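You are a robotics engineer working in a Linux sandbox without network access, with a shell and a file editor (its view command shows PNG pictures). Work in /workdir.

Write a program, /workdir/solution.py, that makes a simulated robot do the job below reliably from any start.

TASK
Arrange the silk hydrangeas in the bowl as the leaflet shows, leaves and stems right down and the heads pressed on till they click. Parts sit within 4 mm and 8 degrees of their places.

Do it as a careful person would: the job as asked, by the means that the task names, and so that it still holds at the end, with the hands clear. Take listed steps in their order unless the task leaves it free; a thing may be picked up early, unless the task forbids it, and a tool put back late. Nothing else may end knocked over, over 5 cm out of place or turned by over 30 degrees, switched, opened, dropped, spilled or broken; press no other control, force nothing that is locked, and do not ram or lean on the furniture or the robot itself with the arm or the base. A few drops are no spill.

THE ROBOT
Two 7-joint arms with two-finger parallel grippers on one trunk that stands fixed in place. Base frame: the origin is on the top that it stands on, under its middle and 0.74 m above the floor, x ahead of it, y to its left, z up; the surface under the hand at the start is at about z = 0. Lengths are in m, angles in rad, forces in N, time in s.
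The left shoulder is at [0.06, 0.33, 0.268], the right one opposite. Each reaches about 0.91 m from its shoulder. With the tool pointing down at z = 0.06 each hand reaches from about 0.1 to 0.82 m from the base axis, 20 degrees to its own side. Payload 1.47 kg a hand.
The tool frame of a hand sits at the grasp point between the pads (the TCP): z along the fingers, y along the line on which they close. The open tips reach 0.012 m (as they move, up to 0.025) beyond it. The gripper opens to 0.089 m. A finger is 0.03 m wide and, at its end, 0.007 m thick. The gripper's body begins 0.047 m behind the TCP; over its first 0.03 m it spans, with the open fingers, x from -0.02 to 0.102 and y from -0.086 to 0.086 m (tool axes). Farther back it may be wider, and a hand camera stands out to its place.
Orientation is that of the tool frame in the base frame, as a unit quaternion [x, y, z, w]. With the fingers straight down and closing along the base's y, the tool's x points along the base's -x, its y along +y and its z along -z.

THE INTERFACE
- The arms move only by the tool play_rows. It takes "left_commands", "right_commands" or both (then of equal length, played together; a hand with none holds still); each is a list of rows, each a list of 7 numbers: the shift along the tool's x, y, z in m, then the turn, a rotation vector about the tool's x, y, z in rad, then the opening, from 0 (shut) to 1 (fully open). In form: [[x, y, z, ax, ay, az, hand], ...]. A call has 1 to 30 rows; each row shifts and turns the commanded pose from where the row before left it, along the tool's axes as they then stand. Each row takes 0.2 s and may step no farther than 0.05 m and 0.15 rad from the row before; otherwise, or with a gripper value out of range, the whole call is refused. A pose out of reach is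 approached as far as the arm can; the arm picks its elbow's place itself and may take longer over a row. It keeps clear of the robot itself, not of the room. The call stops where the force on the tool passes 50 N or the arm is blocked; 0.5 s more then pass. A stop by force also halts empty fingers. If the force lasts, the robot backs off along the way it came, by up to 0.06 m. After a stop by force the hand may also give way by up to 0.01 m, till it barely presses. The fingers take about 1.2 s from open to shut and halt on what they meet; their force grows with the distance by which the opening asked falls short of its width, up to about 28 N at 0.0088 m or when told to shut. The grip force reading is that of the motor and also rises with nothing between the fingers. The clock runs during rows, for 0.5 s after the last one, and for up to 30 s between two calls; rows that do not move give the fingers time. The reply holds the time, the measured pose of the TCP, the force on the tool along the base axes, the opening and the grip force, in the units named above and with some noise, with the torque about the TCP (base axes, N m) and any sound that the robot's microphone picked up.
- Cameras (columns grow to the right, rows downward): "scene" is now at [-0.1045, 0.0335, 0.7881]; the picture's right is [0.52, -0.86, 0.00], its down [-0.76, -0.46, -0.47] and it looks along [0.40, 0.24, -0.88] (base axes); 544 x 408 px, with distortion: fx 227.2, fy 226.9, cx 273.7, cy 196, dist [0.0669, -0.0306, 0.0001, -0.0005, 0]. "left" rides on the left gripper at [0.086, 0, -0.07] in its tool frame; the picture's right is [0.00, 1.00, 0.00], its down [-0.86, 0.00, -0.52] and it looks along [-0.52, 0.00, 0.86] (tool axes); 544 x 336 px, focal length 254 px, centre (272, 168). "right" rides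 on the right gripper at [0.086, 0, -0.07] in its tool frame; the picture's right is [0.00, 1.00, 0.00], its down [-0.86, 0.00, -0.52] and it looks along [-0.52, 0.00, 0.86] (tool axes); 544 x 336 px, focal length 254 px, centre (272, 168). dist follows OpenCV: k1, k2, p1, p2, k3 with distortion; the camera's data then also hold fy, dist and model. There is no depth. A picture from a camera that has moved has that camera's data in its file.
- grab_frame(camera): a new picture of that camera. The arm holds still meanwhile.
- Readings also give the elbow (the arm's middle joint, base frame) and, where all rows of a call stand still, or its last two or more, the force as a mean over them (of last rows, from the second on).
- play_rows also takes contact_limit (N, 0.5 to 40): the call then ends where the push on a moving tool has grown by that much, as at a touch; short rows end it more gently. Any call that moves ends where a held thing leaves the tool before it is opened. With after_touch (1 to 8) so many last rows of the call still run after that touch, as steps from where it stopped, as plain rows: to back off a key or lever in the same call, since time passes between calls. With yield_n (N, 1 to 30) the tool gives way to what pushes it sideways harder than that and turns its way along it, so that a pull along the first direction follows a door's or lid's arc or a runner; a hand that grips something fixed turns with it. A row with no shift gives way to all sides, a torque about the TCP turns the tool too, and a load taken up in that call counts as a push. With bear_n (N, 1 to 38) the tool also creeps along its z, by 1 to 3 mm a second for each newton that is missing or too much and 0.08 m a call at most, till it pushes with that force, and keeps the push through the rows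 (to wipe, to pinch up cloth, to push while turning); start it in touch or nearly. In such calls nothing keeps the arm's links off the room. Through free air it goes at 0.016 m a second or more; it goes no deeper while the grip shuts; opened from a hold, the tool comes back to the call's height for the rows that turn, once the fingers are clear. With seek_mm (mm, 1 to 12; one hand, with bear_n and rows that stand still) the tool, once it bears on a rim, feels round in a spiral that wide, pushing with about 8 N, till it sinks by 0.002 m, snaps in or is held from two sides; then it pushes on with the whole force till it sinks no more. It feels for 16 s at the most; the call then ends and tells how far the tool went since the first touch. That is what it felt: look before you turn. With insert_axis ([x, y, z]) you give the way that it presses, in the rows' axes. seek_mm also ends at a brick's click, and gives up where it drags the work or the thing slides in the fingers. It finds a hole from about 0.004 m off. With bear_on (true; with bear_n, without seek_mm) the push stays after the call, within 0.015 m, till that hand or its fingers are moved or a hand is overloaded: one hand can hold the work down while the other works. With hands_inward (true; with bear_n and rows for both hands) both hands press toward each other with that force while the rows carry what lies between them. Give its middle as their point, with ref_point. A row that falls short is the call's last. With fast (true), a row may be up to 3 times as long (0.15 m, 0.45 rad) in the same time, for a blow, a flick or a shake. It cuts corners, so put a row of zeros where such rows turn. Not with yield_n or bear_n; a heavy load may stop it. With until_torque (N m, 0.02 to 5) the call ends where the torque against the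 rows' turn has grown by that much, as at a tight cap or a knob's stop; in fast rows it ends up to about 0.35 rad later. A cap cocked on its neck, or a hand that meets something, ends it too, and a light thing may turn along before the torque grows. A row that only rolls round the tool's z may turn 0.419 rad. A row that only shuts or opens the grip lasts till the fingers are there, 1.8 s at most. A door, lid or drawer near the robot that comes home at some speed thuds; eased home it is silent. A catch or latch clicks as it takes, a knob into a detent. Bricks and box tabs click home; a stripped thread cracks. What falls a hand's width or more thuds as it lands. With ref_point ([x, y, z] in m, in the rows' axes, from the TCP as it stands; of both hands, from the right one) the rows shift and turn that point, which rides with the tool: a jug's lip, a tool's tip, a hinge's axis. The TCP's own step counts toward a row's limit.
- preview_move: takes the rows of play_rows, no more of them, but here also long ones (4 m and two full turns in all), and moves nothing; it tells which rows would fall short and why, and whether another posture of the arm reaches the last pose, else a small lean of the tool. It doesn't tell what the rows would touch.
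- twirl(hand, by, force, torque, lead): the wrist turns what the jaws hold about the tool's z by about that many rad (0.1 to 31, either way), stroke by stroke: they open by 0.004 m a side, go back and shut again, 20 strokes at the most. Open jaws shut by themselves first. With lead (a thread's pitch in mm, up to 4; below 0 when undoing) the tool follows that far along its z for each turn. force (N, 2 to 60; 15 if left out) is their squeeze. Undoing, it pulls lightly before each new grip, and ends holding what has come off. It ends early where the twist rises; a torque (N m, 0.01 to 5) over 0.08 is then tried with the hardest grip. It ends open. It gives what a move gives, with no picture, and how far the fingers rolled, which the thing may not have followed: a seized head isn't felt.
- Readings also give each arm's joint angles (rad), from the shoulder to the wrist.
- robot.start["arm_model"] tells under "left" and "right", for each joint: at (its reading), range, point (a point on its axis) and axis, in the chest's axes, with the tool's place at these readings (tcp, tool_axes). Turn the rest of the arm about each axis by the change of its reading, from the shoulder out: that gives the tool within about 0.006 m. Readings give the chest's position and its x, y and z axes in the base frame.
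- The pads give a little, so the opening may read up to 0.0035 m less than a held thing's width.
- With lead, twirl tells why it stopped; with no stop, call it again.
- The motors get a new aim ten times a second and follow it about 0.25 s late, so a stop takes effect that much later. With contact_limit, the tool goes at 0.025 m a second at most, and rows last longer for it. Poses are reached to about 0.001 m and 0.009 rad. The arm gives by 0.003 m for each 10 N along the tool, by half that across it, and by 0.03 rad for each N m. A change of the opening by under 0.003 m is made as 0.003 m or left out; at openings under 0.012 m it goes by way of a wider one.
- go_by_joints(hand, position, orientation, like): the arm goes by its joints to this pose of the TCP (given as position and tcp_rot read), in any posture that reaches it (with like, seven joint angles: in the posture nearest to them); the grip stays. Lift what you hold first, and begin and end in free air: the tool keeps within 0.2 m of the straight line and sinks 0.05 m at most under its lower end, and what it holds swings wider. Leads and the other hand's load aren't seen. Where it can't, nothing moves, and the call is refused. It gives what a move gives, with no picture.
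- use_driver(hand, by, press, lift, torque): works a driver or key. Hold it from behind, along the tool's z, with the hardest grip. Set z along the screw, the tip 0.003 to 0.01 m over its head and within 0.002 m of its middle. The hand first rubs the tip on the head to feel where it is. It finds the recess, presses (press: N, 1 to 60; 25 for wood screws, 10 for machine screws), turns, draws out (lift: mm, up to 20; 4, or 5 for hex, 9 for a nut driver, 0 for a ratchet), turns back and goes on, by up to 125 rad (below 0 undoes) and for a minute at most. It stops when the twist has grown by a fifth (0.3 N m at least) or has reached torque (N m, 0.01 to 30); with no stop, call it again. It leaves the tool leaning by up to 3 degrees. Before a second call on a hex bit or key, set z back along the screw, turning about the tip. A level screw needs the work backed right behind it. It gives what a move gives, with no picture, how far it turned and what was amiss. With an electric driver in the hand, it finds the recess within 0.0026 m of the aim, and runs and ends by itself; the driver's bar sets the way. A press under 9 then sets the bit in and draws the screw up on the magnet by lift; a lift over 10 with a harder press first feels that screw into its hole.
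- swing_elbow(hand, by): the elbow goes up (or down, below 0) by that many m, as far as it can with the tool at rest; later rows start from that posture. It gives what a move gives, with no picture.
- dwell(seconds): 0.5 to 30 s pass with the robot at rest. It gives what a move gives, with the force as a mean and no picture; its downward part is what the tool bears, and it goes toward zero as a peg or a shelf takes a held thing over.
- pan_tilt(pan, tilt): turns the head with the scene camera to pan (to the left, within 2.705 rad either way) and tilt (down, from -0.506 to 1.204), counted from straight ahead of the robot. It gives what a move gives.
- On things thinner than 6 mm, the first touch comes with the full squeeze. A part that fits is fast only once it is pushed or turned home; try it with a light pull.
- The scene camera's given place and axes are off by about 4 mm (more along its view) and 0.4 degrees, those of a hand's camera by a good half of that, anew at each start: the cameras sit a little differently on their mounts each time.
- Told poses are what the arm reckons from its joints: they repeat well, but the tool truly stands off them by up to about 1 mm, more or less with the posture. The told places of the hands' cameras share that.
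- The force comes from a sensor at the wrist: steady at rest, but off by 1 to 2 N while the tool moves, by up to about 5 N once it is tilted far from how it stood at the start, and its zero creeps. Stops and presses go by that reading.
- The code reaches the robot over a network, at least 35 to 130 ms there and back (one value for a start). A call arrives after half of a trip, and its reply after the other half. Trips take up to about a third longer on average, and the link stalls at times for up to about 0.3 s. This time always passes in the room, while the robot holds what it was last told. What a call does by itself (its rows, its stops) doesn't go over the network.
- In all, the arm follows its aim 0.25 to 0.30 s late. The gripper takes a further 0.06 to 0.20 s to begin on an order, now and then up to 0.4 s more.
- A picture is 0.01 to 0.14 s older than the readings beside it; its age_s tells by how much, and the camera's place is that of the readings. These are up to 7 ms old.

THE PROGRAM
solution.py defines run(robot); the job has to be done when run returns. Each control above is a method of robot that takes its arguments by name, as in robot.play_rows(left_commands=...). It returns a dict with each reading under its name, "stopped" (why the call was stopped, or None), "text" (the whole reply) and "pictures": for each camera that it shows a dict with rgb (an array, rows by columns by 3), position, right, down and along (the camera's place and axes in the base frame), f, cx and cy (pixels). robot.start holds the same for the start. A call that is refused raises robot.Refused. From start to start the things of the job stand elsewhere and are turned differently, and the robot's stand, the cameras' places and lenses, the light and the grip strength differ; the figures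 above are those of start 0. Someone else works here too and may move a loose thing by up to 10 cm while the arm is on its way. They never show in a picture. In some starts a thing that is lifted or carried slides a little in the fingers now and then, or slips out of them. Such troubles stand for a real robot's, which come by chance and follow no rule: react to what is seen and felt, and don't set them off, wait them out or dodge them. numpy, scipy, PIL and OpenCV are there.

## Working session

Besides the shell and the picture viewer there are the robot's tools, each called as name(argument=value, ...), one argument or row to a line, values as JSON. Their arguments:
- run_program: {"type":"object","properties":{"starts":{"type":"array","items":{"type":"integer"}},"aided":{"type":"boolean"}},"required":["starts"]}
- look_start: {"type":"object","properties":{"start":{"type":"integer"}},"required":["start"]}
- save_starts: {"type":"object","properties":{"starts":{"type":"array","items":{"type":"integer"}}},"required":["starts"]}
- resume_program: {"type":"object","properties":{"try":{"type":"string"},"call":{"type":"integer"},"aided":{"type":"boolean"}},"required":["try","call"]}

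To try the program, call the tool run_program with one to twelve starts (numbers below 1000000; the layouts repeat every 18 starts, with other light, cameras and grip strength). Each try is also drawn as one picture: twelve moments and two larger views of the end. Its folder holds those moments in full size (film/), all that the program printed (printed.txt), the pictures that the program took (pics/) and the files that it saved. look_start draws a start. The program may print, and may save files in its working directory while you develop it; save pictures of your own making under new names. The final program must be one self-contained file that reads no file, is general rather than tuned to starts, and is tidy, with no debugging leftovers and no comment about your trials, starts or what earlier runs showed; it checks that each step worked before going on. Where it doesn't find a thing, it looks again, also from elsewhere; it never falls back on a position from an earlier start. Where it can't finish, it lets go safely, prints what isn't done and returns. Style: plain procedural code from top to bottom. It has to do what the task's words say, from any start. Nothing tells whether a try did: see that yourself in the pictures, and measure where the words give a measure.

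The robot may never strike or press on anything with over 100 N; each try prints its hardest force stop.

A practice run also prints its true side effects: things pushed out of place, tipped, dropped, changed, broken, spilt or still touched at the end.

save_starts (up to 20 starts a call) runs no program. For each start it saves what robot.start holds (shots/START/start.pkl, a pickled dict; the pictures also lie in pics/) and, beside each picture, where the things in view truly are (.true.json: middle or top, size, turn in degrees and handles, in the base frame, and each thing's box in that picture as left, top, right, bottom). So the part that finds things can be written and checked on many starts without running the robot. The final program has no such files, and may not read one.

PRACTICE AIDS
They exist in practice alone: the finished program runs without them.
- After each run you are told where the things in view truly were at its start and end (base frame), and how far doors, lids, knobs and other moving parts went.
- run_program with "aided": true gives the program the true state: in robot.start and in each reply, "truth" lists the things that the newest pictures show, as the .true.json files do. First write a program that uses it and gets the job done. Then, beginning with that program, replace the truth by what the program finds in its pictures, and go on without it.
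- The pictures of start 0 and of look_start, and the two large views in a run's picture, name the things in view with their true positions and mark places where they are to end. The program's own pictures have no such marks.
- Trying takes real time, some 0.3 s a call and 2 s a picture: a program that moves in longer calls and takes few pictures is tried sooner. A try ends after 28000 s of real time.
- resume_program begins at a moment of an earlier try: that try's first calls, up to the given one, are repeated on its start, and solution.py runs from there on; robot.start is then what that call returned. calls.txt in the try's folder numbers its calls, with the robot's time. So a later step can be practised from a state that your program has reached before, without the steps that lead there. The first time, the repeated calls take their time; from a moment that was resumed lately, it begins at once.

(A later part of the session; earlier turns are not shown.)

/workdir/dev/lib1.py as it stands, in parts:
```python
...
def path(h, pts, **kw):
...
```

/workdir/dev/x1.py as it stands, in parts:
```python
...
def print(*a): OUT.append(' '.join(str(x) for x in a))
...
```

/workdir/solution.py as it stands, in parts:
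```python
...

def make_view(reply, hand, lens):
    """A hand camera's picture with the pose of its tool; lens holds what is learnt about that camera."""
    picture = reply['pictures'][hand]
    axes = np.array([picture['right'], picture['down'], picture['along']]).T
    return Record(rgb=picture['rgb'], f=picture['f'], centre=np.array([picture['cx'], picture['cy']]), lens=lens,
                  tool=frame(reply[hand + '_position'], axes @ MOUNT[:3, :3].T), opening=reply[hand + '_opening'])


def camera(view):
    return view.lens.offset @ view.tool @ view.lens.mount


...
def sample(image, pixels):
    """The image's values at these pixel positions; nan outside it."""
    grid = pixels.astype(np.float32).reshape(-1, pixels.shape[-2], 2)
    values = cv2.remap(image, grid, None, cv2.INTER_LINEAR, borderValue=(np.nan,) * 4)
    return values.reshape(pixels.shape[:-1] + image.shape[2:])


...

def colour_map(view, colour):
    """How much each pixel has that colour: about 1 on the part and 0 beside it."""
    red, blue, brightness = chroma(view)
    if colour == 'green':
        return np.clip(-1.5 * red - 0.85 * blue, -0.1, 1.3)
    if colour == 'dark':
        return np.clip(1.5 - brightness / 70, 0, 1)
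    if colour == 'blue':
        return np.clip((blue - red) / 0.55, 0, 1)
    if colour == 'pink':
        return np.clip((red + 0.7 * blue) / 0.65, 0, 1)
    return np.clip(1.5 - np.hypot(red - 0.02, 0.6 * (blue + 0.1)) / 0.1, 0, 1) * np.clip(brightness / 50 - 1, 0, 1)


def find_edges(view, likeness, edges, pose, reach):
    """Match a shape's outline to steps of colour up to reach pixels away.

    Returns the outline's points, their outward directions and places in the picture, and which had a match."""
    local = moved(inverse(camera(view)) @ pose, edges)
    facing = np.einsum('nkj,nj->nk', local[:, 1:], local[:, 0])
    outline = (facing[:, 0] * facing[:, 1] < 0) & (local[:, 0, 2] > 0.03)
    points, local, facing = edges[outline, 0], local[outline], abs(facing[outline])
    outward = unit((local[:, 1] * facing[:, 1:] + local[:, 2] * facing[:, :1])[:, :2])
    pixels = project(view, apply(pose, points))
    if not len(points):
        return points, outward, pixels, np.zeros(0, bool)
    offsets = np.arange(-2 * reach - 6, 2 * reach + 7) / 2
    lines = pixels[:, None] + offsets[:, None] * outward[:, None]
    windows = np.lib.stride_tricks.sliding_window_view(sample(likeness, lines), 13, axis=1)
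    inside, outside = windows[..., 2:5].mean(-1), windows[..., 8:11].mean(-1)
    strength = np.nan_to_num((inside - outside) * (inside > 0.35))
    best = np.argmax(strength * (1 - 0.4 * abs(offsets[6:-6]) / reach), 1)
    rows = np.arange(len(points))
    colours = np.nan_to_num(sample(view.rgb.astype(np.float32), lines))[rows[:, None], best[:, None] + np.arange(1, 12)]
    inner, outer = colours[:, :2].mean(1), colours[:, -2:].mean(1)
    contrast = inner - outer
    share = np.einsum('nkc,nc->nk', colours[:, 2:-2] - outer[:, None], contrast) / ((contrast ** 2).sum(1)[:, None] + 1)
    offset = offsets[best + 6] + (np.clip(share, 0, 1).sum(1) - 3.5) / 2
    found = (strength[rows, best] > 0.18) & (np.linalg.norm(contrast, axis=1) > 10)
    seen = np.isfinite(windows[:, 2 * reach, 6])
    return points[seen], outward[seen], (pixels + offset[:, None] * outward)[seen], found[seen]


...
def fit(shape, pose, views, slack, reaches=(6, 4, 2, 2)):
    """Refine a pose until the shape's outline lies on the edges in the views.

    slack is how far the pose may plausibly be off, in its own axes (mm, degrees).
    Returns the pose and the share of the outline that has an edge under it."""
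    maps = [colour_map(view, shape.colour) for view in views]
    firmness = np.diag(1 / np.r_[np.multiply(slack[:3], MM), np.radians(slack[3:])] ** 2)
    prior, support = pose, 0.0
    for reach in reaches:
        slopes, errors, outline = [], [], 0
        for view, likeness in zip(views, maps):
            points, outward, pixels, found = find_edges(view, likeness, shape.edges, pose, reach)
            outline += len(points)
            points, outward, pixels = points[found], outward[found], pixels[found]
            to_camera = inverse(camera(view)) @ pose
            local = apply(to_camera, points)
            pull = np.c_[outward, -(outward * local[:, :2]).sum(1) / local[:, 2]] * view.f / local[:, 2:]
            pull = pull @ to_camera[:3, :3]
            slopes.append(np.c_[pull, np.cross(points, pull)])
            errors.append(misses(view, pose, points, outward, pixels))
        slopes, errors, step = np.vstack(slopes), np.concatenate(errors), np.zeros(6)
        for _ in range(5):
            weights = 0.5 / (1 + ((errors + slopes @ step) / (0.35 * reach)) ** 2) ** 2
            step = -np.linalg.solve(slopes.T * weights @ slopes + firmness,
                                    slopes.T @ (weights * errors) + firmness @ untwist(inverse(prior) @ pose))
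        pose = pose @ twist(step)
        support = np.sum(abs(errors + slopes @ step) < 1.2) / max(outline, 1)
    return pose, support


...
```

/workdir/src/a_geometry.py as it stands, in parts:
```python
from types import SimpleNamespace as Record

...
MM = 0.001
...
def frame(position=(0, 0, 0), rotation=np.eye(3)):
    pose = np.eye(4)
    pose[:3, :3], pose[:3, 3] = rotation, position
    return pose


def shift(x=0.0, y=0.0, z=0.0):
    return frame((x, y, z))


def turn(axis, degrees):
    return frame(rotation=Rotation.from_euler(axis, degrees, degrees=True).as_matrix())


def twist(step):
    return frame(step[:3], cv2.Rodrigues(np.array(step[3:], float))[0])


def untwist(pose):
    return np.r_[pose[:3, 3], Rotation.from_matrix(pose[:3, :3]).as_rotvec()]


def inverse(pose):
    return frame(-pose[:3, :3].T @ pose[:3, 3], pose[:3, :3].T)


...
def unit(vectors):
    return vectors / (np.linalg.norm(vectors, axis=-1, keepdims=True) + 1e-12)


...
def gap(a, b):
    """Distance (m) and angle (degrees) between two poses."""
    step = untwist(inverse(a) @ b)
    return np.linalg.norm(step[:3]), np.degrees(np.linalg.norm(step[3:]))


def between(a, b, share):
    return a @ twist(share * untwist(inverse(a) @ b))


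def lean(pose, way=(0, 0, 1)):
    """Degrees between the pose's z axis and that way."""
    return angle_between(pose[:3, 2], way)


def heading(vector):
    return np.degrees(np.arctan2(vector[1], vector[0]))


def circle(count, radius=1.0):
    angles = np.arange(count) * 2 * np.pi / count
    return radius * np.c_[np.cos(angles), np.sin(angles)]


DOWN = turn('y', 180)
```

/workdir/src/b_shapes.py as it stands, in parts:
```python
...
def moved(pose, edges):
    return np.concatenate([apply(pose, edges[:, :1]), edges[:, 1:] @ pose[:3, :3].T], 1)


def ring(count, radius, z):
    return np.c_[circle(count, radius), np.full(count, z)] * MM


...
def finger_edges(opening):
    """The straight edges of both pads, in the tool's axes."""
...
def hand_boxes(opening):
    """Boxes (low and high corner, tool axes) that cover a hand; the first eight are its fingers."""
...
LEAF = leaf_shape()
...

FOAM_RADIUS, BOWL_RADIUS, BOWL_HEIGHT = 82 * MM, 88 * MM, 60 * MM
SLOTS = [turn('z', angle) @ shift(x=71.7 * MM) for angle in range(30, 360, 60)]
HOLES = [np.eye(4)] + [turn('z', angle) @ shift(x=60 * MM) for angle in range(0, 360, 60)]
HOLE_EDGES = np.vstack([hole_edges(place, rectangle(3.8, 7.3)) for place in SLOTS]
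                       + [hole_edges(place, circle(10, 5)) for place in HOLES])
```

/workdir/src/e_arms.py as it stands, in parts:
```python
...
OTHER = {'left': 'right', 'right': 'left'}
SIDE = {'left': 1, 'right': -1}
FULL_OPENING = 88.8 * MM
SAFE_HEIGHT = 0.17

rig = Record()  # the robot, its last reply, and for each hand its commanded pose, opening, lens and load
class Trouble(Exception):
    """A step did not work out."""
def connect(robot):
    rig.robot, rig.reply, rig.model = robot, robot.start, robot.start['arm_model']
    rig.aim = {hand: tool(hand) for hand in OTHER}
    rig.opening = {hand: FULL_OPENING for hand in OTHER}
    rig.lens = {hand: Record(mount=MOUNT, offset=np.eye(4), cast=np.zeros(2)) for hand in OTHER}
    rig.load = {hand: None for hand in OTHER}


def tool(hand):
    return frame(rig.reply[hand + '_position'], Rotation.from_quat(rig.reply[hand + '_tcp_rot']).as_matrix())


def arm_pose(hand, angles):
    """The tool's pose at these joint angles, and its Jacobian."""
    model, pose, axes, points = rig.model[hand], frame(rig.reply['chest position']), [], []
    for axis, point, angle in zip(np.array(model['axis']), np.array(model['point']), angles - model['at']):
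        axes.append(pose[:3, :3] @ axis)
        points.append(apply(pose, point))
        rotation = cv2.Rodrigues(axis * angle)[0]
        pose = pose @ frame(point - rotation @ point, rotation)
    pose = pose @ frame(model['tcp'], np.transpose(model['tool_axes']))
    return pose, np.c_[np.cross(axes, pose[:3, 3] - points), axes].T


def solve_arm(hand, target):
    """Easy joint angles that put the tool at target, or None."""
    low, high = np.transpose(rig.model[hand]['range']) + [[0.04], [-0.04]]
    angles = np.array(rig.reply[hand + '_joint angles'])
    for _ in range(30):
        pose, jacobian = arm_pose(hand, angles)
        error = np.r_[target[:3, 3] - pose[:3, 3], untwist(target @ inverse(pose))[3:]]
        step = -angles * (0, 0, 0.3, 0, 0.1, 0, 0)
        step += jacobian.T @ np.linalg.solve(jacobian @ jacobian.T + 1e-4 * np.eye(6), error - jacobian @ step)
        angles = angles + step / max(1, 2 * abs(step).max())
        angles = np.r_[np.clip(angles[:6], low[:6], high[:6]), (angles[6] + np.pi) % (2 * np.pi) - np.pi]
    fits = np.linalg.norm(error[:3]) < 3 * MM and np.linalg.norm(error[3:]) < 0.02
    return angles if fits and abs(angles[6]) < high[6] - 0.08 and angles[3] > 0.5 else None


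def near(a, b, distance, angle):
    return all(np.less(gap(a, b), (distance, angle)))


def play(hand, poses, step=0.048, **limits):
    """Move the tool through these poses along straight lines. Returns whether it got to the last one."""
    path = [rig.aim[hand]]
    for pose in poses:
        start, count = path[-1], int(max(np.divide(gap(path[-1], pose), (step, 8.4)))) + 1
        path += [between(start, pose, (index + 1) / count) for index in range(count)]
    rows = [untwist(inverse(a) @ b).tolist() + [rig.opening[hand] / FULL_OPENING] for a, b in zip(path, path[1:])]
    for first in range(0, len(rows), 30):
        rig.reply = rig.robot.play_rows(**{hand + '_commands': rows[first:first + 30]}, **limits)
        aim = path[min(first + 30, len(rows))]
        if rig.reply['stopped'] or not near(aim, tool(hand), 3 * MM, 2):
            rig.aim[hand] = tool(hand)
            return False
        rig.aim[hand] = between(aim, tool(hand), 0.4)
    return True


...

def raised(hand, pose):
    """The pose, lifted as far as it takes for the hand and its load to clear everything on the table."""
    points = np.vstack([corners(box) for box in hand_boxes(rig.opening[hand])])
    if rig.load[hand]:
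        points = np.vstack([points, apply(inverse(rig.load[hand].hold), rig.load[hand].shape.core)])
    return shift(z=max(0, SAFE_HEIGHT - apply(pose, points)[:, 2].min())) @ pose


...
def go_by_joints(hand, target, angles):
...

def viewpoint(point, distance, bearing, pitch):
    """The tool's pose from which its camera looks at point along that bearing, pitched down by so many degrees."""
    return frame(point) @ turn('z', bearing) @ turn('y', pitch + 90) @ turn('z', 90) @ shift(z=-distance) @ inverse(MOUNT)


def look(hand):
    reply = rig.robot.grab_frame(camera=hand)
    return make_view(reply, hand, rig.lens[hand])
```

```bash
cd /workdir
python3 - <<'EOF'
s=open('src/c_vision.py').read()
a=s.index('def make_view'); b=s.index('def camera(view)')
s=s[:a]+s[b:]
s=s.replace('''def colour_map(view, colour):
    """How much each pixel has that colour: about 1 on the part and 0 beside it."""
''','''def colour_map(view, colour):
    """How much each pixel has that colour: about 1 on the part and 0 beside it."""
''')
a=s.index('def find_edges'); b=s.index('    outward = unit(')
s=s[:a]+'''def hidden(view, points):
    """Which of these points lie behind a hand."""
    behind = np.zeros(len(points), bool)
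    for pose, boxes in view.hands:
        eye, ends = apply(inverse(pose), camera(view)[:3, 3]), apply(inverse(pose), points)
        crossings = (boxes - eye) / (ends - eye + 1e-9)[:, None, None]
        enter, leave = crossings.min(2).max(-1), crossings.max(2).min(-1)
        behind |= ((enter < leave) & (enter > 0) & (enter < 1)).any(1)
    return behind


def find_edges(view, colour, edges, pose, reach):
    """Match an outline to steps of that colour up to reach pixels away.

    Returns the outline's points in view, their outward directions and places in the picture, and which had a match."""
    local = moved(inverse(camera(view)) @ pose, edges)
    facing = np.einsum('nkj,nj->nk', local[:, 1:], local[:, 0])
    outline = np.flatnonzero((facing[:, 0] * facing[:, 1] < 0) & (local[:, 0, 2] > 0.03))
    if colour != 'dark':
        outline = outline[~hidden(view, apply(pose, edges[outline, 0]))]
    points, local, facing = edges[outline, 0], local[outline], abs(facing[outline])
'''+s[b:]
s=s.replace("""    windows = np.lib.stride_tricks.sliding_window_view(sample(likeness, lines), 13, axis=1)
""","""    colours = sample(view.rgb, lines)
    windows = np.lib.stride_tricks.sliding_window_view(likeness(view, colour, colours), 13, axis=1)
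""")
open('src/c_vision.py','w').write(s)
EOF
cat > src/c_vision.py <<'EOF'


# ---------------------------------------------------------------- vision
# A view is a hand camera's picture with the pose of its tool, the hands that may hide things in it, and its lens:
# what has been learnt of that camera (its mount, its arm's offset and its colour cast).

FOAM_CHROMA = np.array([-0.11, -0.52])
MOUNT = frame((0.0858, 0, -0.07)) @ turn('y', -31.12) @ turn('z', 90)


def camera(view):
    return view.lens.offset @ view.tool @ view.lens.mount


def project(view, points):
    local = apply(inverse(camera(view)), points)
    return view.f * local[..., :2] / np.maximum(local[..., 2:], 0.005) + view.centre


def colours_at(view, pixels):
    """The picture's colours at these pixel positions; nan outside it."""
    grid = pixels.astype(np.float32).reshape(-1, pixels.shape[-2], 2)
    colours = cv2.remap(view.rgb, grid, None, cv2.INTER_LINEAR).astype(np.float32)
    colours[(abs(grid - view.centre) > view.centre - 1.5).any(-1)] = np.nan
    return colours.reshape(pixels.shape[:-1] + (3,))


def chroma(view, colours):
    """Log ratios red/green and blue/green."""
    return np.log((colours[..., ::2] + 4) / (colours[..., 1:2] + 4)) - view.lens.cast.astype(np.float32)


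def likeness(view, colour, colours):
    """How much these colours are the named one: about 1 on the part and 0 beside it."""
    red, blue = np.moveaxis(chroma(view, colours), -1, 0)
    if colour == 'green':
        return np.clip(-1.5 * red - 0.85 * blue, -0.1, 1.3)
    if colour == 'dark':
        return np.clip(1.5 - colours[..., 1] / 70, 0, 1)
    if colour == 'blue':
        return np.clip((blue - red) / 0.55, 0, 1)
    if colour == 'pink':
        return np.clip((red + 0.7 * blue) / 0.65, 0, 1)
    return np.clip(1.5 - np.hypot(red - 0.02, 0.6 * (blue + 0.1)) / 0.1, 0, 1) * np.clip(colours[..., 1] / 50 - 1, 0, 1)


def colour_map(view, colour):
    return likeness(view, colour, cv2.GaussianBlur(view.rgb.astype(np.float32), (0, 0), 0.6))


def hidden(view, points):
    """Which of these points lie behind a hand."""
    behind = np.zeros(len(points), bool)
    for pose, boxes in view.hands:
        eye, ends = apply(inverse(pose), camera(view)[:3, 3]), apply(inverse(pose), points)
        crossings = (boxes - eye) / (ends - eye + 1e-9)[:, None, None]
        enter, leave = crossings.min(2).max(-1), crossings.max(2).min(-1)
        behind |= ((enter < leave) & (enter > 0) & (enter < 1)).any(1)
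    return behind


def find_edges(view, colour, edges, pose, reach):
    """Match an outline to steps of that colour up to reach pixels away.

    Returns the outline's points in view, their outward directions and places in the picture, and which had a match."""
    eye = apply(inverse(pose), camera(view)[:3, 3])
    facing = np.einsum('nkj,nj->nk', edges[:, 1:], edges[:, 0] - eye)
    outline = np.flatnonzero(facing[:, 0] * facing[:, 1] < 0)
    if colour != 'dark':
        outline = outline[~hidden(view, apply(pose, edges[outline, 0]))]
    points, normals = edges[outline, 0], np.einsum('nk,nkj->nj', abs(facing[outline, ::-1]), edges[outline, 1:])
    outward = unit((normals @ pose[:3, :3].T @ camera(view)[:3, :3])[:, :2])
    pixels = project(view, apply(pose, points))
    if not len(points):
        return points, outward, pixels, np.zeros(0, bool)
    offsets = np.arange(-2 * reach - 6, 2 * reach + 7) / 2
    lines = pixels[:, None] + offsets[:, None] * outward[:, None]
    along = outward[:, None, ::-1] * (0.7, -0.7)
    colours = (colours_at(view, lines + along) + colours_at(view, lines - along)) / 2
    windows = np.lib.stride_tricks.sliding_window_view(likeness(view, colour, colours), 13, axis=1)
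    inside, outside = windows[..., 2:5].mean(-1), windows[..., 8:11].mean(-1)
    strength = np.nan_to_num((inside - outside) * (inside > 0.35))
    rows, best = np.arange(len(points)), np.argmax(strength * (1 - 0.4 * abs(offsets[6:-6]) / reach), 1)
    colours = np.nan_to_num(colours[rows[:, None], best[:, None] + np.arange(1, 12)])
    inner, outer = colours[:, :2].mean(1), colours[:, -2:].mean(1)
    contrast = inner - outer
    share = np.einsum('nkc,nc->nk', colours[:, 2:-2] - outer[:, None], contrast) / ((contrast ** 2).sum(1)[:, None] + 1)
    offset = offsets[best + 6] + (np.clip(share, 0, 1).sum(1) - 3.5) / 2
    found = (strength[rows, best] > 0.18) & (np.linalg.norm(contrast, axis=1) > 10)
    seen = np.isfinite(windows[:, 2 * reach, 6])
    return points[seen], outward[seen], (pixels + offset[:, None] * outward)[seen], found[seen]


def misses(view, pose, points, outward, pixels):
    return ((project(view, apply(pose, points)) - pixels) * outward).sum(1)


def fit(pieces, pose, views, slack, about=None, reaches=(6, 4, 2, 2)):
    """Refine a pose until the pieces' outline lies on the edges in the views.

    slack is how far the pose may plausibly be off (mm, degrees), in its own axes or in those of the frame about.
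    Returns the pose and its support: the share of the outline that has an edge under it."""
    prior = pose if about is None else about
    inside, pose, support = inverse(prior) @ pose, prior, 0.0
    pieces = [(colour, moved(inside, edges)) for colour, edges in pieces]
    firmness = np.diag(1 / np.r_[np.multiply(slack[:3], MM), np.radians(slack[3:])] ** 2)
    for reach in reaches:
        slopes, errors, limits, outline = [], [], [], 0
        for view, (colour, edges) in product(views, pieces):
            points, outward, pixels, found = find_edges(view, colour, edges, pose, reach)
            outline += len(points)
            points, outward, pixels = points[found], outward[found], pixels[found]
            to_camera = inverse(camera(view)) @ pose
            local = apply(to_camera, points)
            pull = np.c_[outward, -(outward * local[:, :2]).sum(1) / local[:, 2]] * view.f / local[:, 2:]
            pull = pull @ to_camera[:3, :3]
            blur = np.ones(len(points)) if colour in ('green', 'dark') else np.maximum(1, 1.3 * MM * view.f / local[:, 2])
            slopes.append(np.c_[pull, np.cross(points, pull)] / blur[:, None])
            errors.append(misses(view, pose, points, outward, pixels) / blur)
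        slopes, errors, step = np.vstack(slopes), np.concatenate(errors), np.zeros(6)
        for _ in range(5):
            weights = 0.5 / (1 + ((errors + slopes @ step) / (0.35 * reach)) ** 2) ** 2
            step = -np.linalg.solve(slopes.T * weights @ slopes + firmness,
                                    slopes.T @ (weights * errors) + firmness @ untwist(inverse(prior) @ pose))
        pose = pose @ twist(step)
        support = np.sum(abs(errors + slopes @ step) < 1.2) / (outline + 8)
    return pose @ inside, support


def level_slice(view, image, corner, step, size):
    """The image laid on a level plane, as a grid indexed [x, y] that starts at corner."""
    local = inverse(camera(view))
    lens = np.array([[view.f, 0, view.centre[0]], [0, view.f, view.centre[1]], [0, 0, 1]])
    warp = lens @ np.c_[local[:3, 1] * step, local[:3, 0] * step, apply(local, corner)]
    return cv2.warpPerspective(image, warp, size[::-1], flags=cv2.INTER_LINEAR | cv2.WARP_INVERSE_MAP, borderValue=np.nan)


def find_foam(views):
    """The most foam-like green disc on the table, and how well it matches."""
    step, corner = 4 * MM, np.array([0.0, -0.6, 0.0])
    disc = (np.hypot(*np.mgrid[-26:27, -26:27]) * step < FOAM_RADIUS).astype(np.float32)
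    maps = [colour_map(view, 'green') for view in views]
    grain = (np.indices((200, 360)).sum(0) % 2 * 0.1).astype(np.float32)  # keeps blank areas from matching
    best = (0.0, None)
    for corner[2] in np.arange(0.04, 0.13, 0.004):
        slices = np.array([level_slice(view, image, corner, step, (200, 360)) for view, image in zip(views, maps)])
        mean = np.nansum(slices, 0) / np.maximum(np.isfinite(slices).sum(0), 1).astype(np.float32)
        _, match, _, (column, row) = cv2.minMaxLoc(cv2.matchTemplate(mean + grain, disc, cv2.TM_CCOEFF_NORMED))
        if match > best[0]:
            best = (match, frame(corner + np.array([row + 26, column + 26, 0]) * step))
    return best[1], best[0]


def balance_colours(view, bowl):
    """Take the camera's colour cast from the foam."""
    pixels = project(view, apply(bowl, np.vstack([ring(60, radius, 0) for radius in (20, 30, 40)])))
    view.lens.cast = view.lens.cast + np.nanmedian(chroma(view, colours_at(view, pixels)), 0) - FOAM_CHROMA


def turn_to_holes(views, bowl):
    """Turn the bowl's pose, by 30 degrees at most, until its holes lie on the dark spots."""
    holes = np.vstack([apply(place, ring(4, 1.5, 0)) for place in SLOTS + HOLES[1:]])
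    poses = [bowl @ turn('z', angle) for angle in range(-30, 30)]
    points = np.array([apply(pose, holes) for pose in poses])
    return poses[np.argmin(np.nansum([colours_at(view, project(view, points))[..., 1] for view in views], (0, 2)))]


def calibrate(views, bowl):
    """Fit the bowl's pose and the cameras' mounts together, to the holes and to each hand's own open fingers.

    The arm of the last view is taken as true. Returns the bowl's pose and the support of the fit."""
    lenses = list({id(view.lens): view.lens for view in views}.values())
    usual = np.tile([2 * MM] * 3 + [0.004] * 3 + [0.6 * MM] * 3, len(lenses))
    usual[-3:] /= 100
    sightings = list(product(views, [('green', HOLE_EDGES), ('dark', finger_edges(FULL_OPENING))]))

    def unpack(x):
        for lens, error in zip(lenses, x[4:].reshape(-1, 9)):
            lens.mount, lens.offset = MOUNT @ twist(error[:6]), frame(error[6:])
        bowl = frame(x[:3]) @ turn('z', np.degrees(x[3]))
        return [bowl if colour == 'green' else view.lens.offset @ view.tool for view, (colour, _) in sightings]

    def residuals(x):
        errors = np.concatenate([misses(view, pose, *match) for (view, _), pose, match in zip(sightings, unpack(x), matches)])
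        return np.r_[errors / (1 + (3 * errors / reach) ** 2) ** 0.35 * 0.5, x[4:] / usual]

    x = np.r_[bowl[:3, 3], np.radians(heading(bowl[:3, 0])), np.zeros(len(usual))]
    for reach in (10, 6, 3, 2):
        found = [find_edges(view, *piece, pose, reach) for (view, piece), pose in zip(sightings, unpack(x))]
        matches = [[column[match[3]] for column in match[:3]] for match in found]
        x = least_squares(residuals, x, x_scale=MM, max_nfev=12).x
    return unpack(x)[0], np.sum(abs(residuals(x)) < 0.4) / (1 + sum(len(match[0]) for match in found))
EOF
cat > src/d_search.py <<'EOF'


def masked_map(view, colour, bowl):
    """Where the picture has that colour, leaving out the foam; nan where a hand is in the way."""
    shares = colour_map(view, colour)
    if colour == 'green':
        foam = cv2.convexHull(project(view, apply(bowl, ring(24, FOAM_RADIUS / MM, 0))).astype(np.int32))
        shares -= 0.5 * cv2.fillConvexPoly(np.zeros_like(shares), foam, 1)
    shares = np.clip((shares - 0.3) / 0.3, 0, 1)
    for pose, boxes in view.hands:
        for points in (apply(pose, corners(box)) for box in boxes):
            if apply(inverse(camera(view)), points)[:, 2].min() > 0.005:
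                cv2.fillConvexPoly(shares, cv2.convexHull(project(view, points).astype(np.int32)), np.nan)
    return shares


def carve(views, colour, bowl, centre):
    """A grid of voxels round centre, each with the share of the views that show that colour there."""
    corner, step, size = np.r_[np.subtract(centre[:2], 0.22), 0.0], 2.5 * MM, (176, 176)
    maps = [masked_map(view, colour, bowl) for view in views]
    layers = []
    for z in np.arange(0, bowl[2, 3] + 0.13, step):
        slices = np.array([level_slice(view, image, corner + (0, 0, z), step, size) for view, image in zip(views, maps)])
        layers.append((np.nansum(slices, 0) / np.maximum(np.isfinite(slices).sum(0), 2.5)).astype(np.float32))
    return Record(share=np.stack(layers, -1), corner=corner, step=step)


def filled(volume, points):
    cells = np.rint((points - volume.corner) / volume.step).astype(np.int32)
    inside = np.clip(cells, 0, np.array(volume.share.shape) - 1)
    return volume.share[inside[..., 0], inside[..., 1], inside[..., 2]] * (cells == inside).all(-1)


def surface(part):
    return apply(part.pose, np.vstack([part.shape.core] + [edges[::2, 0] for _, edges in part.shape.pieces]))


def empty_round(volume, part):
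    cells = np.argwhere(volume.share > 0.3)
    taken = cKDTree(surface(part)).query(volume.corner + cells * volume.step, distance_upper_bound=7 * MM)[0] < 1
    volume.share[tuple(cells[taken].T)] = 0


def best_poses(volume, shape, random):
    """Poses that put the shape's core in filled voxels and its halo in empty ones: many guesses, the best polished."""
    seeds = volume.corner + np.argwhere(volume.share > 0.6) * volume.step
    if not len(seeds):
        return []
    points = np.vstack([shape.core, shape.halo]) - shape.middle
    weights = np.r_[np.full(len(shape.core), 1 / len(shape.core)), np.full(len(shape.halo), -0.5 / len(shape.halo))]
    freedom = 0 if shape.kind == 'head' else 1

    def score(rotations, places):
        return filled(volume, points @ rotations.swapaxes(-1, -2) + places[..., None, :]) @ weights

    upright = Rotation.from_rotvec(random.normal(0, 0.1, (4000, 3))) * Rotation.from_euler('z', random.uniform(0, 7, (4000, 1)))
    turns = np.vstack([upright.as_rotvec(), Rotation.from_quat(random.normal(size=(6000, 4))).as_rotvec()])
    rotations, places = Rotation.from_rotvec(freedom * turns).as_matrix(), random.choice(seeds, len(turns))
    scores = score(rotations, places)
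    for count, spread in zip((250, 200, 150, 100, 80, 60, 50, 40), np.geomspace(1, 0.15, 8)):
        keep = np.argsort(-scores)[:count]
        nudges = random.normal(0, spread, (count, 24, 6)) * (np.arange(24) > 0)[:, None]
        turns = Rotation.from_rotvec(0.2 * freedom * nudges[..., 3:].reshape(-1, 3)).as_matrix()
        rotations, places = turns.reshape(count, 24, 3, 3) @ rotations[keep, None], places[keep, None] + 5 * MM * nudges[..., :3]
        scores = score(rotations, places)
        best = (np.arange(count), np.argmax(scores, 1))
        rotations, places, scores = rotations[best], places[best], scores[best]
    poses, ends = [], np.array([(0, 0, 0), shape.middle])
    for index in np.argsort(-scores):
        pose = frame(places[index], rotations[index]) @ frame(-shape.middle)
        if scores[index] > 0.4 and all(abs(apply(pose, ends) - apply(other, ends)).max() > 8 * MM for other in poses):
            poses.append(pose)
    return poses[:4]


def refit(shape, pose, views, distance, angle):
    """Fit a part that lies free; a head's turn doesn't show from above and is kept."""
    angle = 0.1 if shape.kind == 'head' else angle
    return fit(shape.pieces, pose, views, [distance] * 3 + [angle] * 3, pose @ frame(shape.middle))


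def find_parts(views, volume, shape, count):
    """Up to count parts of this shape that the views agree on; the voxels that they fill are emptied."""
    random, found, failures = np.random.default_rng(0), [], 0
    rest = Record(**{**vars(volume), 'share': volume.share.copy()})
    while len(found) < count and failures < 3:
        poses = best_poses(rest, shape, random)
        if not poses:
            break
        pose, support = max((refit(shape, pose, views, 10, 15) for pose in poses), key=lambda result: result[1])
        part = Record(shape=shape, pose=pose, views=views, support=support)
        if support > 0.45 and filled(rest, apply(pose, shape.core)).mean() > 0.4:
            found.append(part)
            empty_round(volume, part)
        else:
            part.pose, failures = poses[0], failures + 1
        empty_round(rest, part)
    return found
EOF
python3 - <<'EOF'
s=open('/workdir/src/a_geometry.py').read()
s=s.replace("from types import","from itertools import product\nfrom types import")
open('/workdir/src/a_geometry.py','w').write(s)
s=open('/workdir/src/b_shapes.py').read()
s=s.replace("FOAM_RADIUS, BOWL_RADIUS","FULL_OPENING = 88.8 * MM\nFOAM_RADIUS, BOWL_RADIUS")
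open('/workdir/src/b_shapes.py','w').write(s)
s=open('/workdir/src/c_vision.py').read()
s=s.replace("slopes, errors, limits, outline = [], [], [], 0","slopes, errors, outline = [], [], 0")
open('/workdir/src/c_vision.py','w').write(s)
s=open('/workdir/src/e_arms.py').read()
s=s.replace("FULL_OPENING = 88.8 * MM\n","")
s=s.replace("""    angles = np.array(rig.reply[hand + '_joint angles'])
    for _ in range(30):""","""    angles = np.array([0, -0.4, 0, 2.4, 0, 1.1, 0])
    for _ in range(25):""")
a=s.index('def raised'); b=s.index('def viewpoint')
s=s[:a]+'''def headroom(hand, pose):
    """How far the hand and its load are, at this pose, above everything on the table."""
    points = np.vstack([corners(box) for box in hand_boxes(rig.opening[hand])])
    if rig.load[hand]:
        points = np.vstack([points, apply(inverse(rig.load[hand].hold), rig.load[hand].shape.core)])
    return apply(pose, points)[:, 2].min() - SAFE_HEIGHT


def raised(hand, pose):
    return shift(z=max(0, -headroom(hand, pose))) @ pose


def make_way(hand, target, room):
    """Move this hand out sideways if the other one needs the room to work at target."""
    lack = room - SIDE[hand] * (tool(hand)[1, 3] - target[1, 3])
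    if lack > 0.02:
        above = raised(hand, rig.aim[hand])
        aside = shift(y=SIDE[hand] * lack) @ above
        if solve_arm(hand, aside) is None or not play(hand, [above, aside]):
            travel(hand, shift(0.35, aside[1, 3], 0.3) @ turn('z', 180) @ DOWN, room=-1)


def swing(hand, target, goal):
    """Go by the joints to target, where they stand at goal, high enough to clear everything on the way."""
    angles = np.array(rig.reply[hand + '_joint angles'])
    start = raised(hand, rig.aim[hand])
    if start[2, 3] - rig.aim[hand][2, 3] > 5 * MM:
        play(hand, [start])
        angles = np.array(rig.reply[hand + '_joint angles'])
    dip = -min(headroom(hand, arm_pose(hand, way)[0]) for way in np.linspace(angles, goal, 9))
    if dip > 0.012:
        play(hand, [shift(z=dip) @ start])
        target = shift(z=dip) @ target
    try:
        rig.reply = rig.robot.go_by_joints(hand=hand, position=target[:3, 3].tolist(), like=goal.tolist(),
                                           orientation=Rotation.from_matrix(target[:3, :3]).as_quat().tolist())
    except rig.robot.Refused:
        return False
    arrived = not rig.reply['stopped'] and near(target, tool(hand), 3 * MM, 2)
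    rig.aim[hand] = between(target, tool(hand), 0.4 if arrived else 1)
    return arrived


def travel(hand, target, room=0.22):
    """Go to target over the top of everything, after the other hand has made room."""
    above = raised(hand, target)
    goal = solve_arm(hand, above)
    if goal is None:
        raise Trouble(f'the {hand} hand cannot reach that far')
    make_way(OTHER[hand], target, room)
    for attempt in range(4):
        if near(tool(hand), target, 3 * MM, 2):
            return
        start = raised(hand, rig.aim[hand])
        roll = abs(goal[6] - rig.reply[hand + '_joint angles'][6])
        if attempt == 0 and roll < 2 and near(start, above, 1, 20):
            play(hand, [start, above, target])
        elif swing(hand, above, goal):
            play(hand, [target])
        elif not rig.reply['stopped']:
            play(hand, [start, frame((0.38, SIDE[hand] * 0.33, 0.35), start[:3, :3])])
        if rig.reply['stopped']:
            raise Trouble(f'the {hand} hand was stopped on its way')
    if not near(tool(hand), target, 3 * MM, 2):
        raise Trouble(f'the {hand} hand cannot get there')


'''+s[b:]
a=s.index('def look(hand)')
s=s[:a]+'''def view_of(picture, hand):
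    axes = np.array([picture['right'], picture['down'], picture['along']]).T
    hands = [(rig.lens[each].offset @ tool(each), hand_boxes(width(each))[:8 if each == hand else None]) for each in OTHER]
    return Record(rgb=picture['rgb'], f=picture['f'], centre=np.array([picture['cx'], picture['cy']]), hands=hands,
                  lens=rig.lens[hand], tool=frame(tool(hand)[:3, 3], axes @ MOUNT[:3, :3].T))


def look(hand):
    return view_of(rig.robot.grab_frame(camera=hand)['pictures'][hand], hand)
'''
s=s.replace('''def arm_pose(''','''def width(hand):
    return rig.reply[hand + '_opening']


def arm_pose(''')
s=s.replace('''    for pose in poses:
        start, count = path[-1], int(max(np.divide(gap(path[-1], pose), (step, 8.4)))) + 1
''','''    for pose in poses:
        start, count = path[-1], int(np.ceil(max(np.divide(gap(path[-1], pose), (step, 8.3))) - 0.02))
''')
open('/workdir/src/e_arms.py','w').write(s)
EOF
cat > dev/base.py <<'EOF'
import pickle, sys, time, glob
for f in sorted(glob.glob('/workdir/src/[a-z]_*.py')): exec(compile(open(f).read(), f, 'exec'))
np.set_printoptions(precision=1, suppress=True, linewidth=170)
def stack(ims,cols):
    H=max(i.shape[0] for i in ims); W=max(i.shape[1] for i in ims)
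    ims=[cv2.copyMakeBorder(i,0,H-i.shape[0]+3,0,W-i.shape[1]+3,0) for i in ims]
    while len(ims)%cols: ims.append(np.zeros_like(ims[0]))
    return np.vstack([np.hstack(ims[i:i+cols]) for i in range(0,len(ims),cols)])
def draw(view, items, at=None, half=70, scale=3, reach=2, label=''):
    """items: (pieces, pose)"""
    if at is None: M=np.array([[-scale,0,scale*543],[0,-scale,scale*335]],float); size=(int(544*scale),int(336*scale))
    else:
        c=project(view,np.array(at)); M=np.array([[-scale,0,scale*(c[0]+half)],[0,-scale,scale*(c[1]+half)]],float); size=(int(2*half*scale),)*2
    im=cv2.warpAffine(view.rgb[...,::-1].copy(),M,size,flags=cv2.INTER_CUBIC)
    for pieces,pose in items:
      for colour,edges in pieces:
        pts,out,pix,found=find_edges(view,colour,edges,pose,reach)
        for a,b,f in zip(project(view,apply(pose,pts)),pix,found):
            a=M@np.r_[a,1]; b=M@np.r_[b,1]
            cv2.circle(im,tuple(np.round(a).astype(int)),1 if scale>1.6 else 0,(0,255,255) if f and np.hypot(*(a-b))<1.2*scale else (0,0,255),-1)
    cv2.putText(im,label,(2,14),0,0.5,(255,255,0))
    return im
def old(run):
    L=pickle.load(open(f'/workdir/runs/{run}/log.pkl','rb'))
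    connect(Record(start=pickle.load(open('/workdir/shots/0/start.pkl','rb'))))
    L=[l for l in L if l['cam']!='scene']
    for l in L: rig.reply=l['read']; l['view']=view_of(l['pic'],l['cam'])
    V=[l['view'] for l in L if l['tag']=='bowl']
    bowl,m=find_foam(V[:2])
    for v in (V[0],V[-1]): balance_colours(v,bowl)
    bowl=turn_to_holes(V,bowl)
    bowl,s=calibrate(V,bowl)
    return L,bowl,(m,s)
EOF
cat > dev/t8.py <<'EOF'
exec(open('dev/base.py').read())
for run in ['007_start%d'%s for s in (22,23,24,25,26,27,28,29,30,31,33)]:
    L,bowl,q=old(run); LL=[l for l in L if l['tag']=='loose']
    print(run,bowl[:3,3]*1000,'%.2f %.2f %.2f'%(heading(bowl[:3,0]),*q),rig.lens['right'].offset[:3,3]*1000)
    for k in range(0,len(LL),4):
        V=[l['view'] for l in LL[k:k+4]]; c=apply(camera(V[0]),(0,0,0.2))
        t=time.time(); vol=carve(V,'green',bowl,c); t1=time.time(); F=find_parts(V,vol,LEAF,6)
        T=[t for t in LL[k]['truth'] if t['name']=='hydrangea leaf']
        print('   %.1f %.1f'%(t1-t,time.time()-t1),end=' ')
        for f in F:
            m=apply(f.pose,(0.0447,0,0.0219)); t=min(T,key=lambda t:np.linalg.norm(m-t['centre']))
            print('| %.2f %.0fmm %.0f/%d'%(f.support,np.linalg.norm(m-t['centre'])*1000,lean(f.pose),t['tilt']),end=' ')
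        print()
EOF
python3 dev/t8.py
```

```text
007_start22 [296.7 288.2  74.3] -0.02 0.88 0.98 [-0.1  0.2  0.1]
   0.1 1.2 | 0.92 1mm 16/16 | 0.70 0mm 3/4 
007_start23 [297.6 287.2  73.5] -0.10 0.89 0.95 [ 0.8 -0.5  0.1]
   0.1 0.8 | 0.83 2mm 7/8 
007_start24 [297.1 287.7  75. ] -0.01 0.90 0.90 [ 0.4 -0.3 -0.1]
   0.1 1.0 | 0.86 1mm 25/25 | 0.79 1mm 16/16 
   0.1 1.2 | 0.89 1mm 16/16 | 0.77 1mm 24/25 | 0.60 1mm 4/4 
007_start25 [297.3 288.   73.6] 0.03 0.90 0.95 [ 1.1  0.3 -0. ]
   0.1 1.5 | 0.74 2mm 3/4 | 0.75 0mm 178/179 | 0.60 2mm 4/4 
007_start26 [296.8 287.9  72.9] -0.19 0.90 0.89 [-0.  -0.1  0.2]
   0.1 1.2 | 0.77 1mm 8/8 | 0.65 1mm 4/4 
   0.1 1.5 | 0.72 2mm 4/4 | 0.71 2mm 4/4 | 0.62 2mm 3/4 
007_start27 [297.4 288.   73.4] -0.13 0.89 0.97 [ 0.2 -0.2 -0.1]
   0.1 1.3 | 0.76 1mm 62/62 | 0.63 2mm 4/4 | 0.54 2mm 4/4 
007_start28 [296.6 287.8  73.1] -0.05 0.89 0.98 [-0.3 -0.7 -0.1]
   0.1 1.3 | 0.91 1mm 16/16 | 0.73 1mm 3/4 | 0.65 1mm 4/4 
007_start29 [296.7 288.6  73.4] -0.14 0.90 0.95 [-0.1  0.1 -0. ]
   0.1 1.3 | 0.75 1mm 8/8 | 0.67 2mm 4/4 | 0.60 2mm 4/4 
007_start30 [296.9 288.4  73.6] -0.20 0.89 0.94 [-0.6 -0.4 -0.2]
   0.1 0.9 | 0.56 2mm 3/4 | 0.69 1mm 57/57 
007_start31 [297.  288.3  73.4] -0.13 0.89 0.95 [-0.3  0.1  0. ]
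   0.1 1.7 | 0.89 1mm 16/16 | 0.72 2mm 4/4 | 0.79 1mm 4/4 | 0.65 1mm 3/4 
007_start33 [297.1 288.   73.7] 0.04 0.89 0.97 [ 0.5 -0.2 -0.1]
   0.1 1.1 | 0.80 1mm 38/38 | 0.61 2mm 4/4 
```

```bash
cd /workdir; cat > dev/t9.py <<'EOF'
exec(open('dev/base.py').read())
ims=[]
for run,k in (('007_start26',4),('007_start30',0)):
    L,bowl,q=old(run); LL=[l for l in L if l['tag']=='loose']
    V=[l['view'] for l in LL[k:k+4]]; c=apply(camera(V[0]),(0,0,0.2))
    for v in V:
        g=np.clip(colour_map(v,'green'),0,1.2)/1.2
        ims.append(cv2.applyColorMap((g*255).astype(np.uint8),cv2.COLORMAP_JET)[::-1,::-1][40:300,120:420])
    vol=carve(V,'green',bowl,c)
    P=best_poses(vol,LEAF,np.random.default_rng(0))
    print([ (apply(p,LEAF.middle)*1000,round(filled(vol,apply(p,LEAF.core)).mean(),2)) for p in P])
cv2.imwrite('dev/v.png',stack(ims,4))
EOF
python3 dev/t9.py
```

```text
[(array([264.4, -31.8,  50.1]), np.float32(0.9)), (array([278.3,  45.6,  46.1]), np.float32(0.79)), (array([258.1, -13.8,  63.7]), np.float32(0.85)), (array([255. ,   6.5,  53.3]), np.float32(0.84))]
[(array([378.1, -30.9,  51.7]), np.float32(0.73)), (array([374.9, -33.1,  51.6]), np.float32(0.74)), (array([364.6, -30.9,  47.9]), np.float32(0.55)), (array([369.9, -29.6,  50.5]), np.float32(0.6))]
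```

View /workdir/dev/v.png

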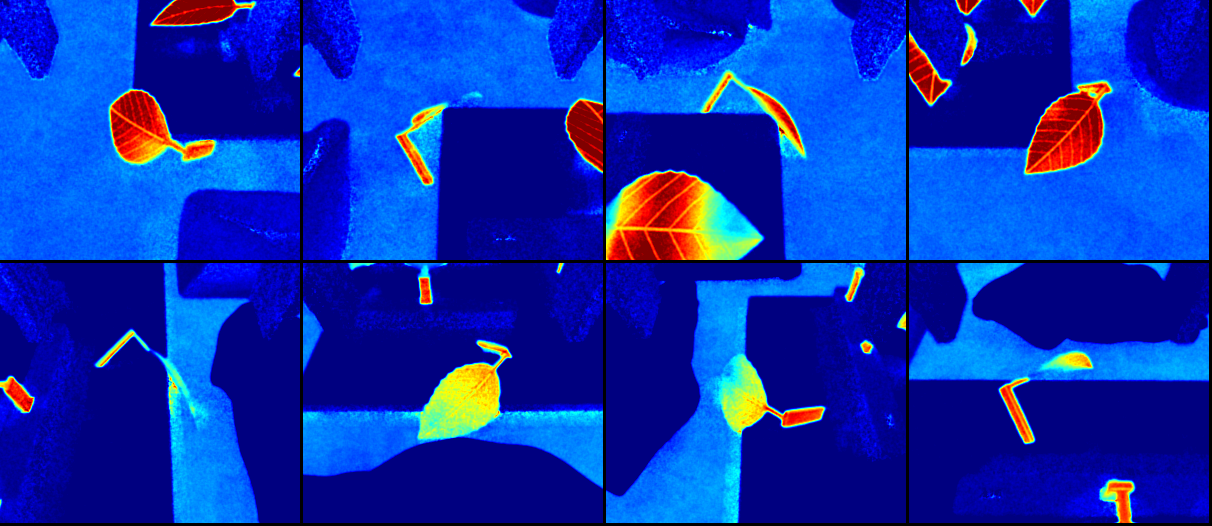

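```bash
cd /workdir; python3 - <<'EOF'
s=open('src/d_search.py').read()
a=s.index('def masked_map'); b=s.index('def filled')
s=s[:a]+'''def surface(part):
    return apply(part.pose, np.vstack([part.shape.core] + [edges[::2, 0] for _, edges in part.shape.pieces]))


def silhouette(view, points):
    """A mask of the picture that covers these points."""
    mask = np.zeros(view.rgb.shape[:2], np.uint8)
    if apply(inverse(camera(view)), points)[:, 2].min() > 0.005:
        hull = cv2.convexHull(project(view, points).round().astype(np.int32))
        cv2.polylines(cv2.fillConvexPoly(mask, hull, 1), [hull], True, 1, 4)
    return mask > 0


def masked_map(view, colour, bowl):
    """Where the picture has that colour, leaving out the bowl; nan where a hand is in the way."""
    shares = colour_map(view, colour)
    if colour == 'green':
        shares[silhouette(view, apply(bowl, ring(24, FOAM_RADIUS / MM, 0)))] -= 0.5
    shares = np.clip((shares - 0.3) / 0.3, 0, 1)
    for pose, boxes in view.hands:
        for box in boxes:
            shares[silhouette(view, apply(pose, corners(box)))] = np.nan
    return shares


def explain(views, maps, part):
    """Take the pixels of a known part out of the maps; anything may lie behind it."""
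    for view, shares in zip(views, maps):
        shares[silhouette(view, surface(part)) & (shares > 0.2)] = np.nan


def carve(views, maps, centre):
    """A grid of voxels round centre, each with the share of the views whose maps are set there."""
    corner, step, size = np.r_[np.subtract(centre[:2], SURVEY_RADIUS), 0.0], 2.5 * MM, (176, 176)
    layers = []
    for z in np.arange(0, SAFE_HEIGHT + 0.03, step):
        slices = np.array([level_slice(view, shares, corner + (0, 0, z), step, size) for view, shares in zip(views, maps)])
        layers.append((np.nansum(slices, 0) / np.maximum(np.isfinite(slices).sum(0), 2.5)).astype(np.float32))
    return Record(share=np.stack(layers, -1), corner=corner, step=step)


'''+s[b:]
a=s.index('def surface(part):',s.index('def filled')); b=s.index('def empty_round')
s=s[:a]+s[b:]
a=s.index('def find_parts')
s=s[:a]+'''def find_parts(views, shape, count, known, bowl, centre):
    """Up to count parts of this shape that the views agree on, besides the known ones."""
    maps = [masked_map(view, shape.pieces[0][0], bowl) for view in views]
    for part in known:
        explain(views, maps, part)
    random, found, rejected, volume = np.random.default_rng(0), [], [], carve(views, maps, centre)
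    while len(found) < count and len(rejected) < 5:
        poses = best_poses(volume, shape, random)
        if not poses:
            break
        pose, support = max((refit(shape, pose, views, 10, 15) for pose in poses), key=lambda result: result[1])
        part = Record(shape=shape, pose=pose, views=views, support=support, tried=[])
        if support > 0.45 and filled(volume, apply(pose, shape.core)).mean() > 0.4:
            found.append(part)
            explain(views, maps, part)
            volume = carve(views, maps, centre)
            for ghost in rejected:
                empty_round(volume, ghost)
        else:
            rejected.append(Record(shape=shape, pose=poses[0]))
            empty_round(volume, rejected[-1])
    return found
'''
s=s.replace("def surface(part):","SURVEY_RADIUS = 0.22\n\n\ndef surface(part):",1)
open('src/d_search.py','w').write(s)
s=open('dev/t8.py').read()
s=s.replace("vol=carve(V,'green',bowl,c); t1=time.time(); F=find_parts(V,vol,LEAF,6)","t1=t; F=find_parts(V,LEAF,6,[],bowl,c)").replace("    print(run,bowl","    0 and print(run,bowl")
open('dev/t8.py','w').write(s)
EOF
python3 dev/t8.py
```

```text
   0.0 1.0 | 0.92 1mm 16/16 | 0.70 0mm 3/4 | 0.58 1mm 4/4 
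   0.0 1.5 | 0.83 2mm 7/8 | 0.68 2mm 4/4 
   0.0 1.4 | 0.86 1mm 25/25 | 0.79 1mm 16/16 
   0.0 1.1 | 0.89 1mm 16/16 | 0.78 1mm 24/25 | 0.60 1mm 4/4 
   0.0 1.4 | 0.74 0mm 178/179 | 0.73 2mm 3/4 | 0.61 2mm 3/4 
   0.0 1.5 | 0.77 1mm 8/8 | 0.65 1mm 4/4 
   0.0 2.1 | 0.72 2mm 4/4 | 0.80 2mm 48/48 | 0.61 2mm 3/4 | 0.71 2mm 4/4 
   0.0 1.0 | 0.76 1mm 62/62 | 0.64 2mm 4/4 
   0.0 1.4 | 0.90 1mm 16/16 | 0.73 1mm 3/4 | 0.66 1mm 4/4 
   0.0 1.3 | 0.77 1mm 8/8 | 0.68 2mm 4/4 | 0.56 3mm 4/4 
   0.0 0.9 | 0.56 2mm 3/4 | 0.71 2mm 57/57 | 0.50 2mm 5/4 
   0.0 1.4 | 0.89 1mm 16/16 | 0.79 1mm 4/4 | 0.73 2mm 4/4 | 0.66 1mm 3/4 | 0.65 1mm 4/4 
   0.0 1.3 | 0.80 1mm 38/38 | 0.60 2mm 4/4 
```

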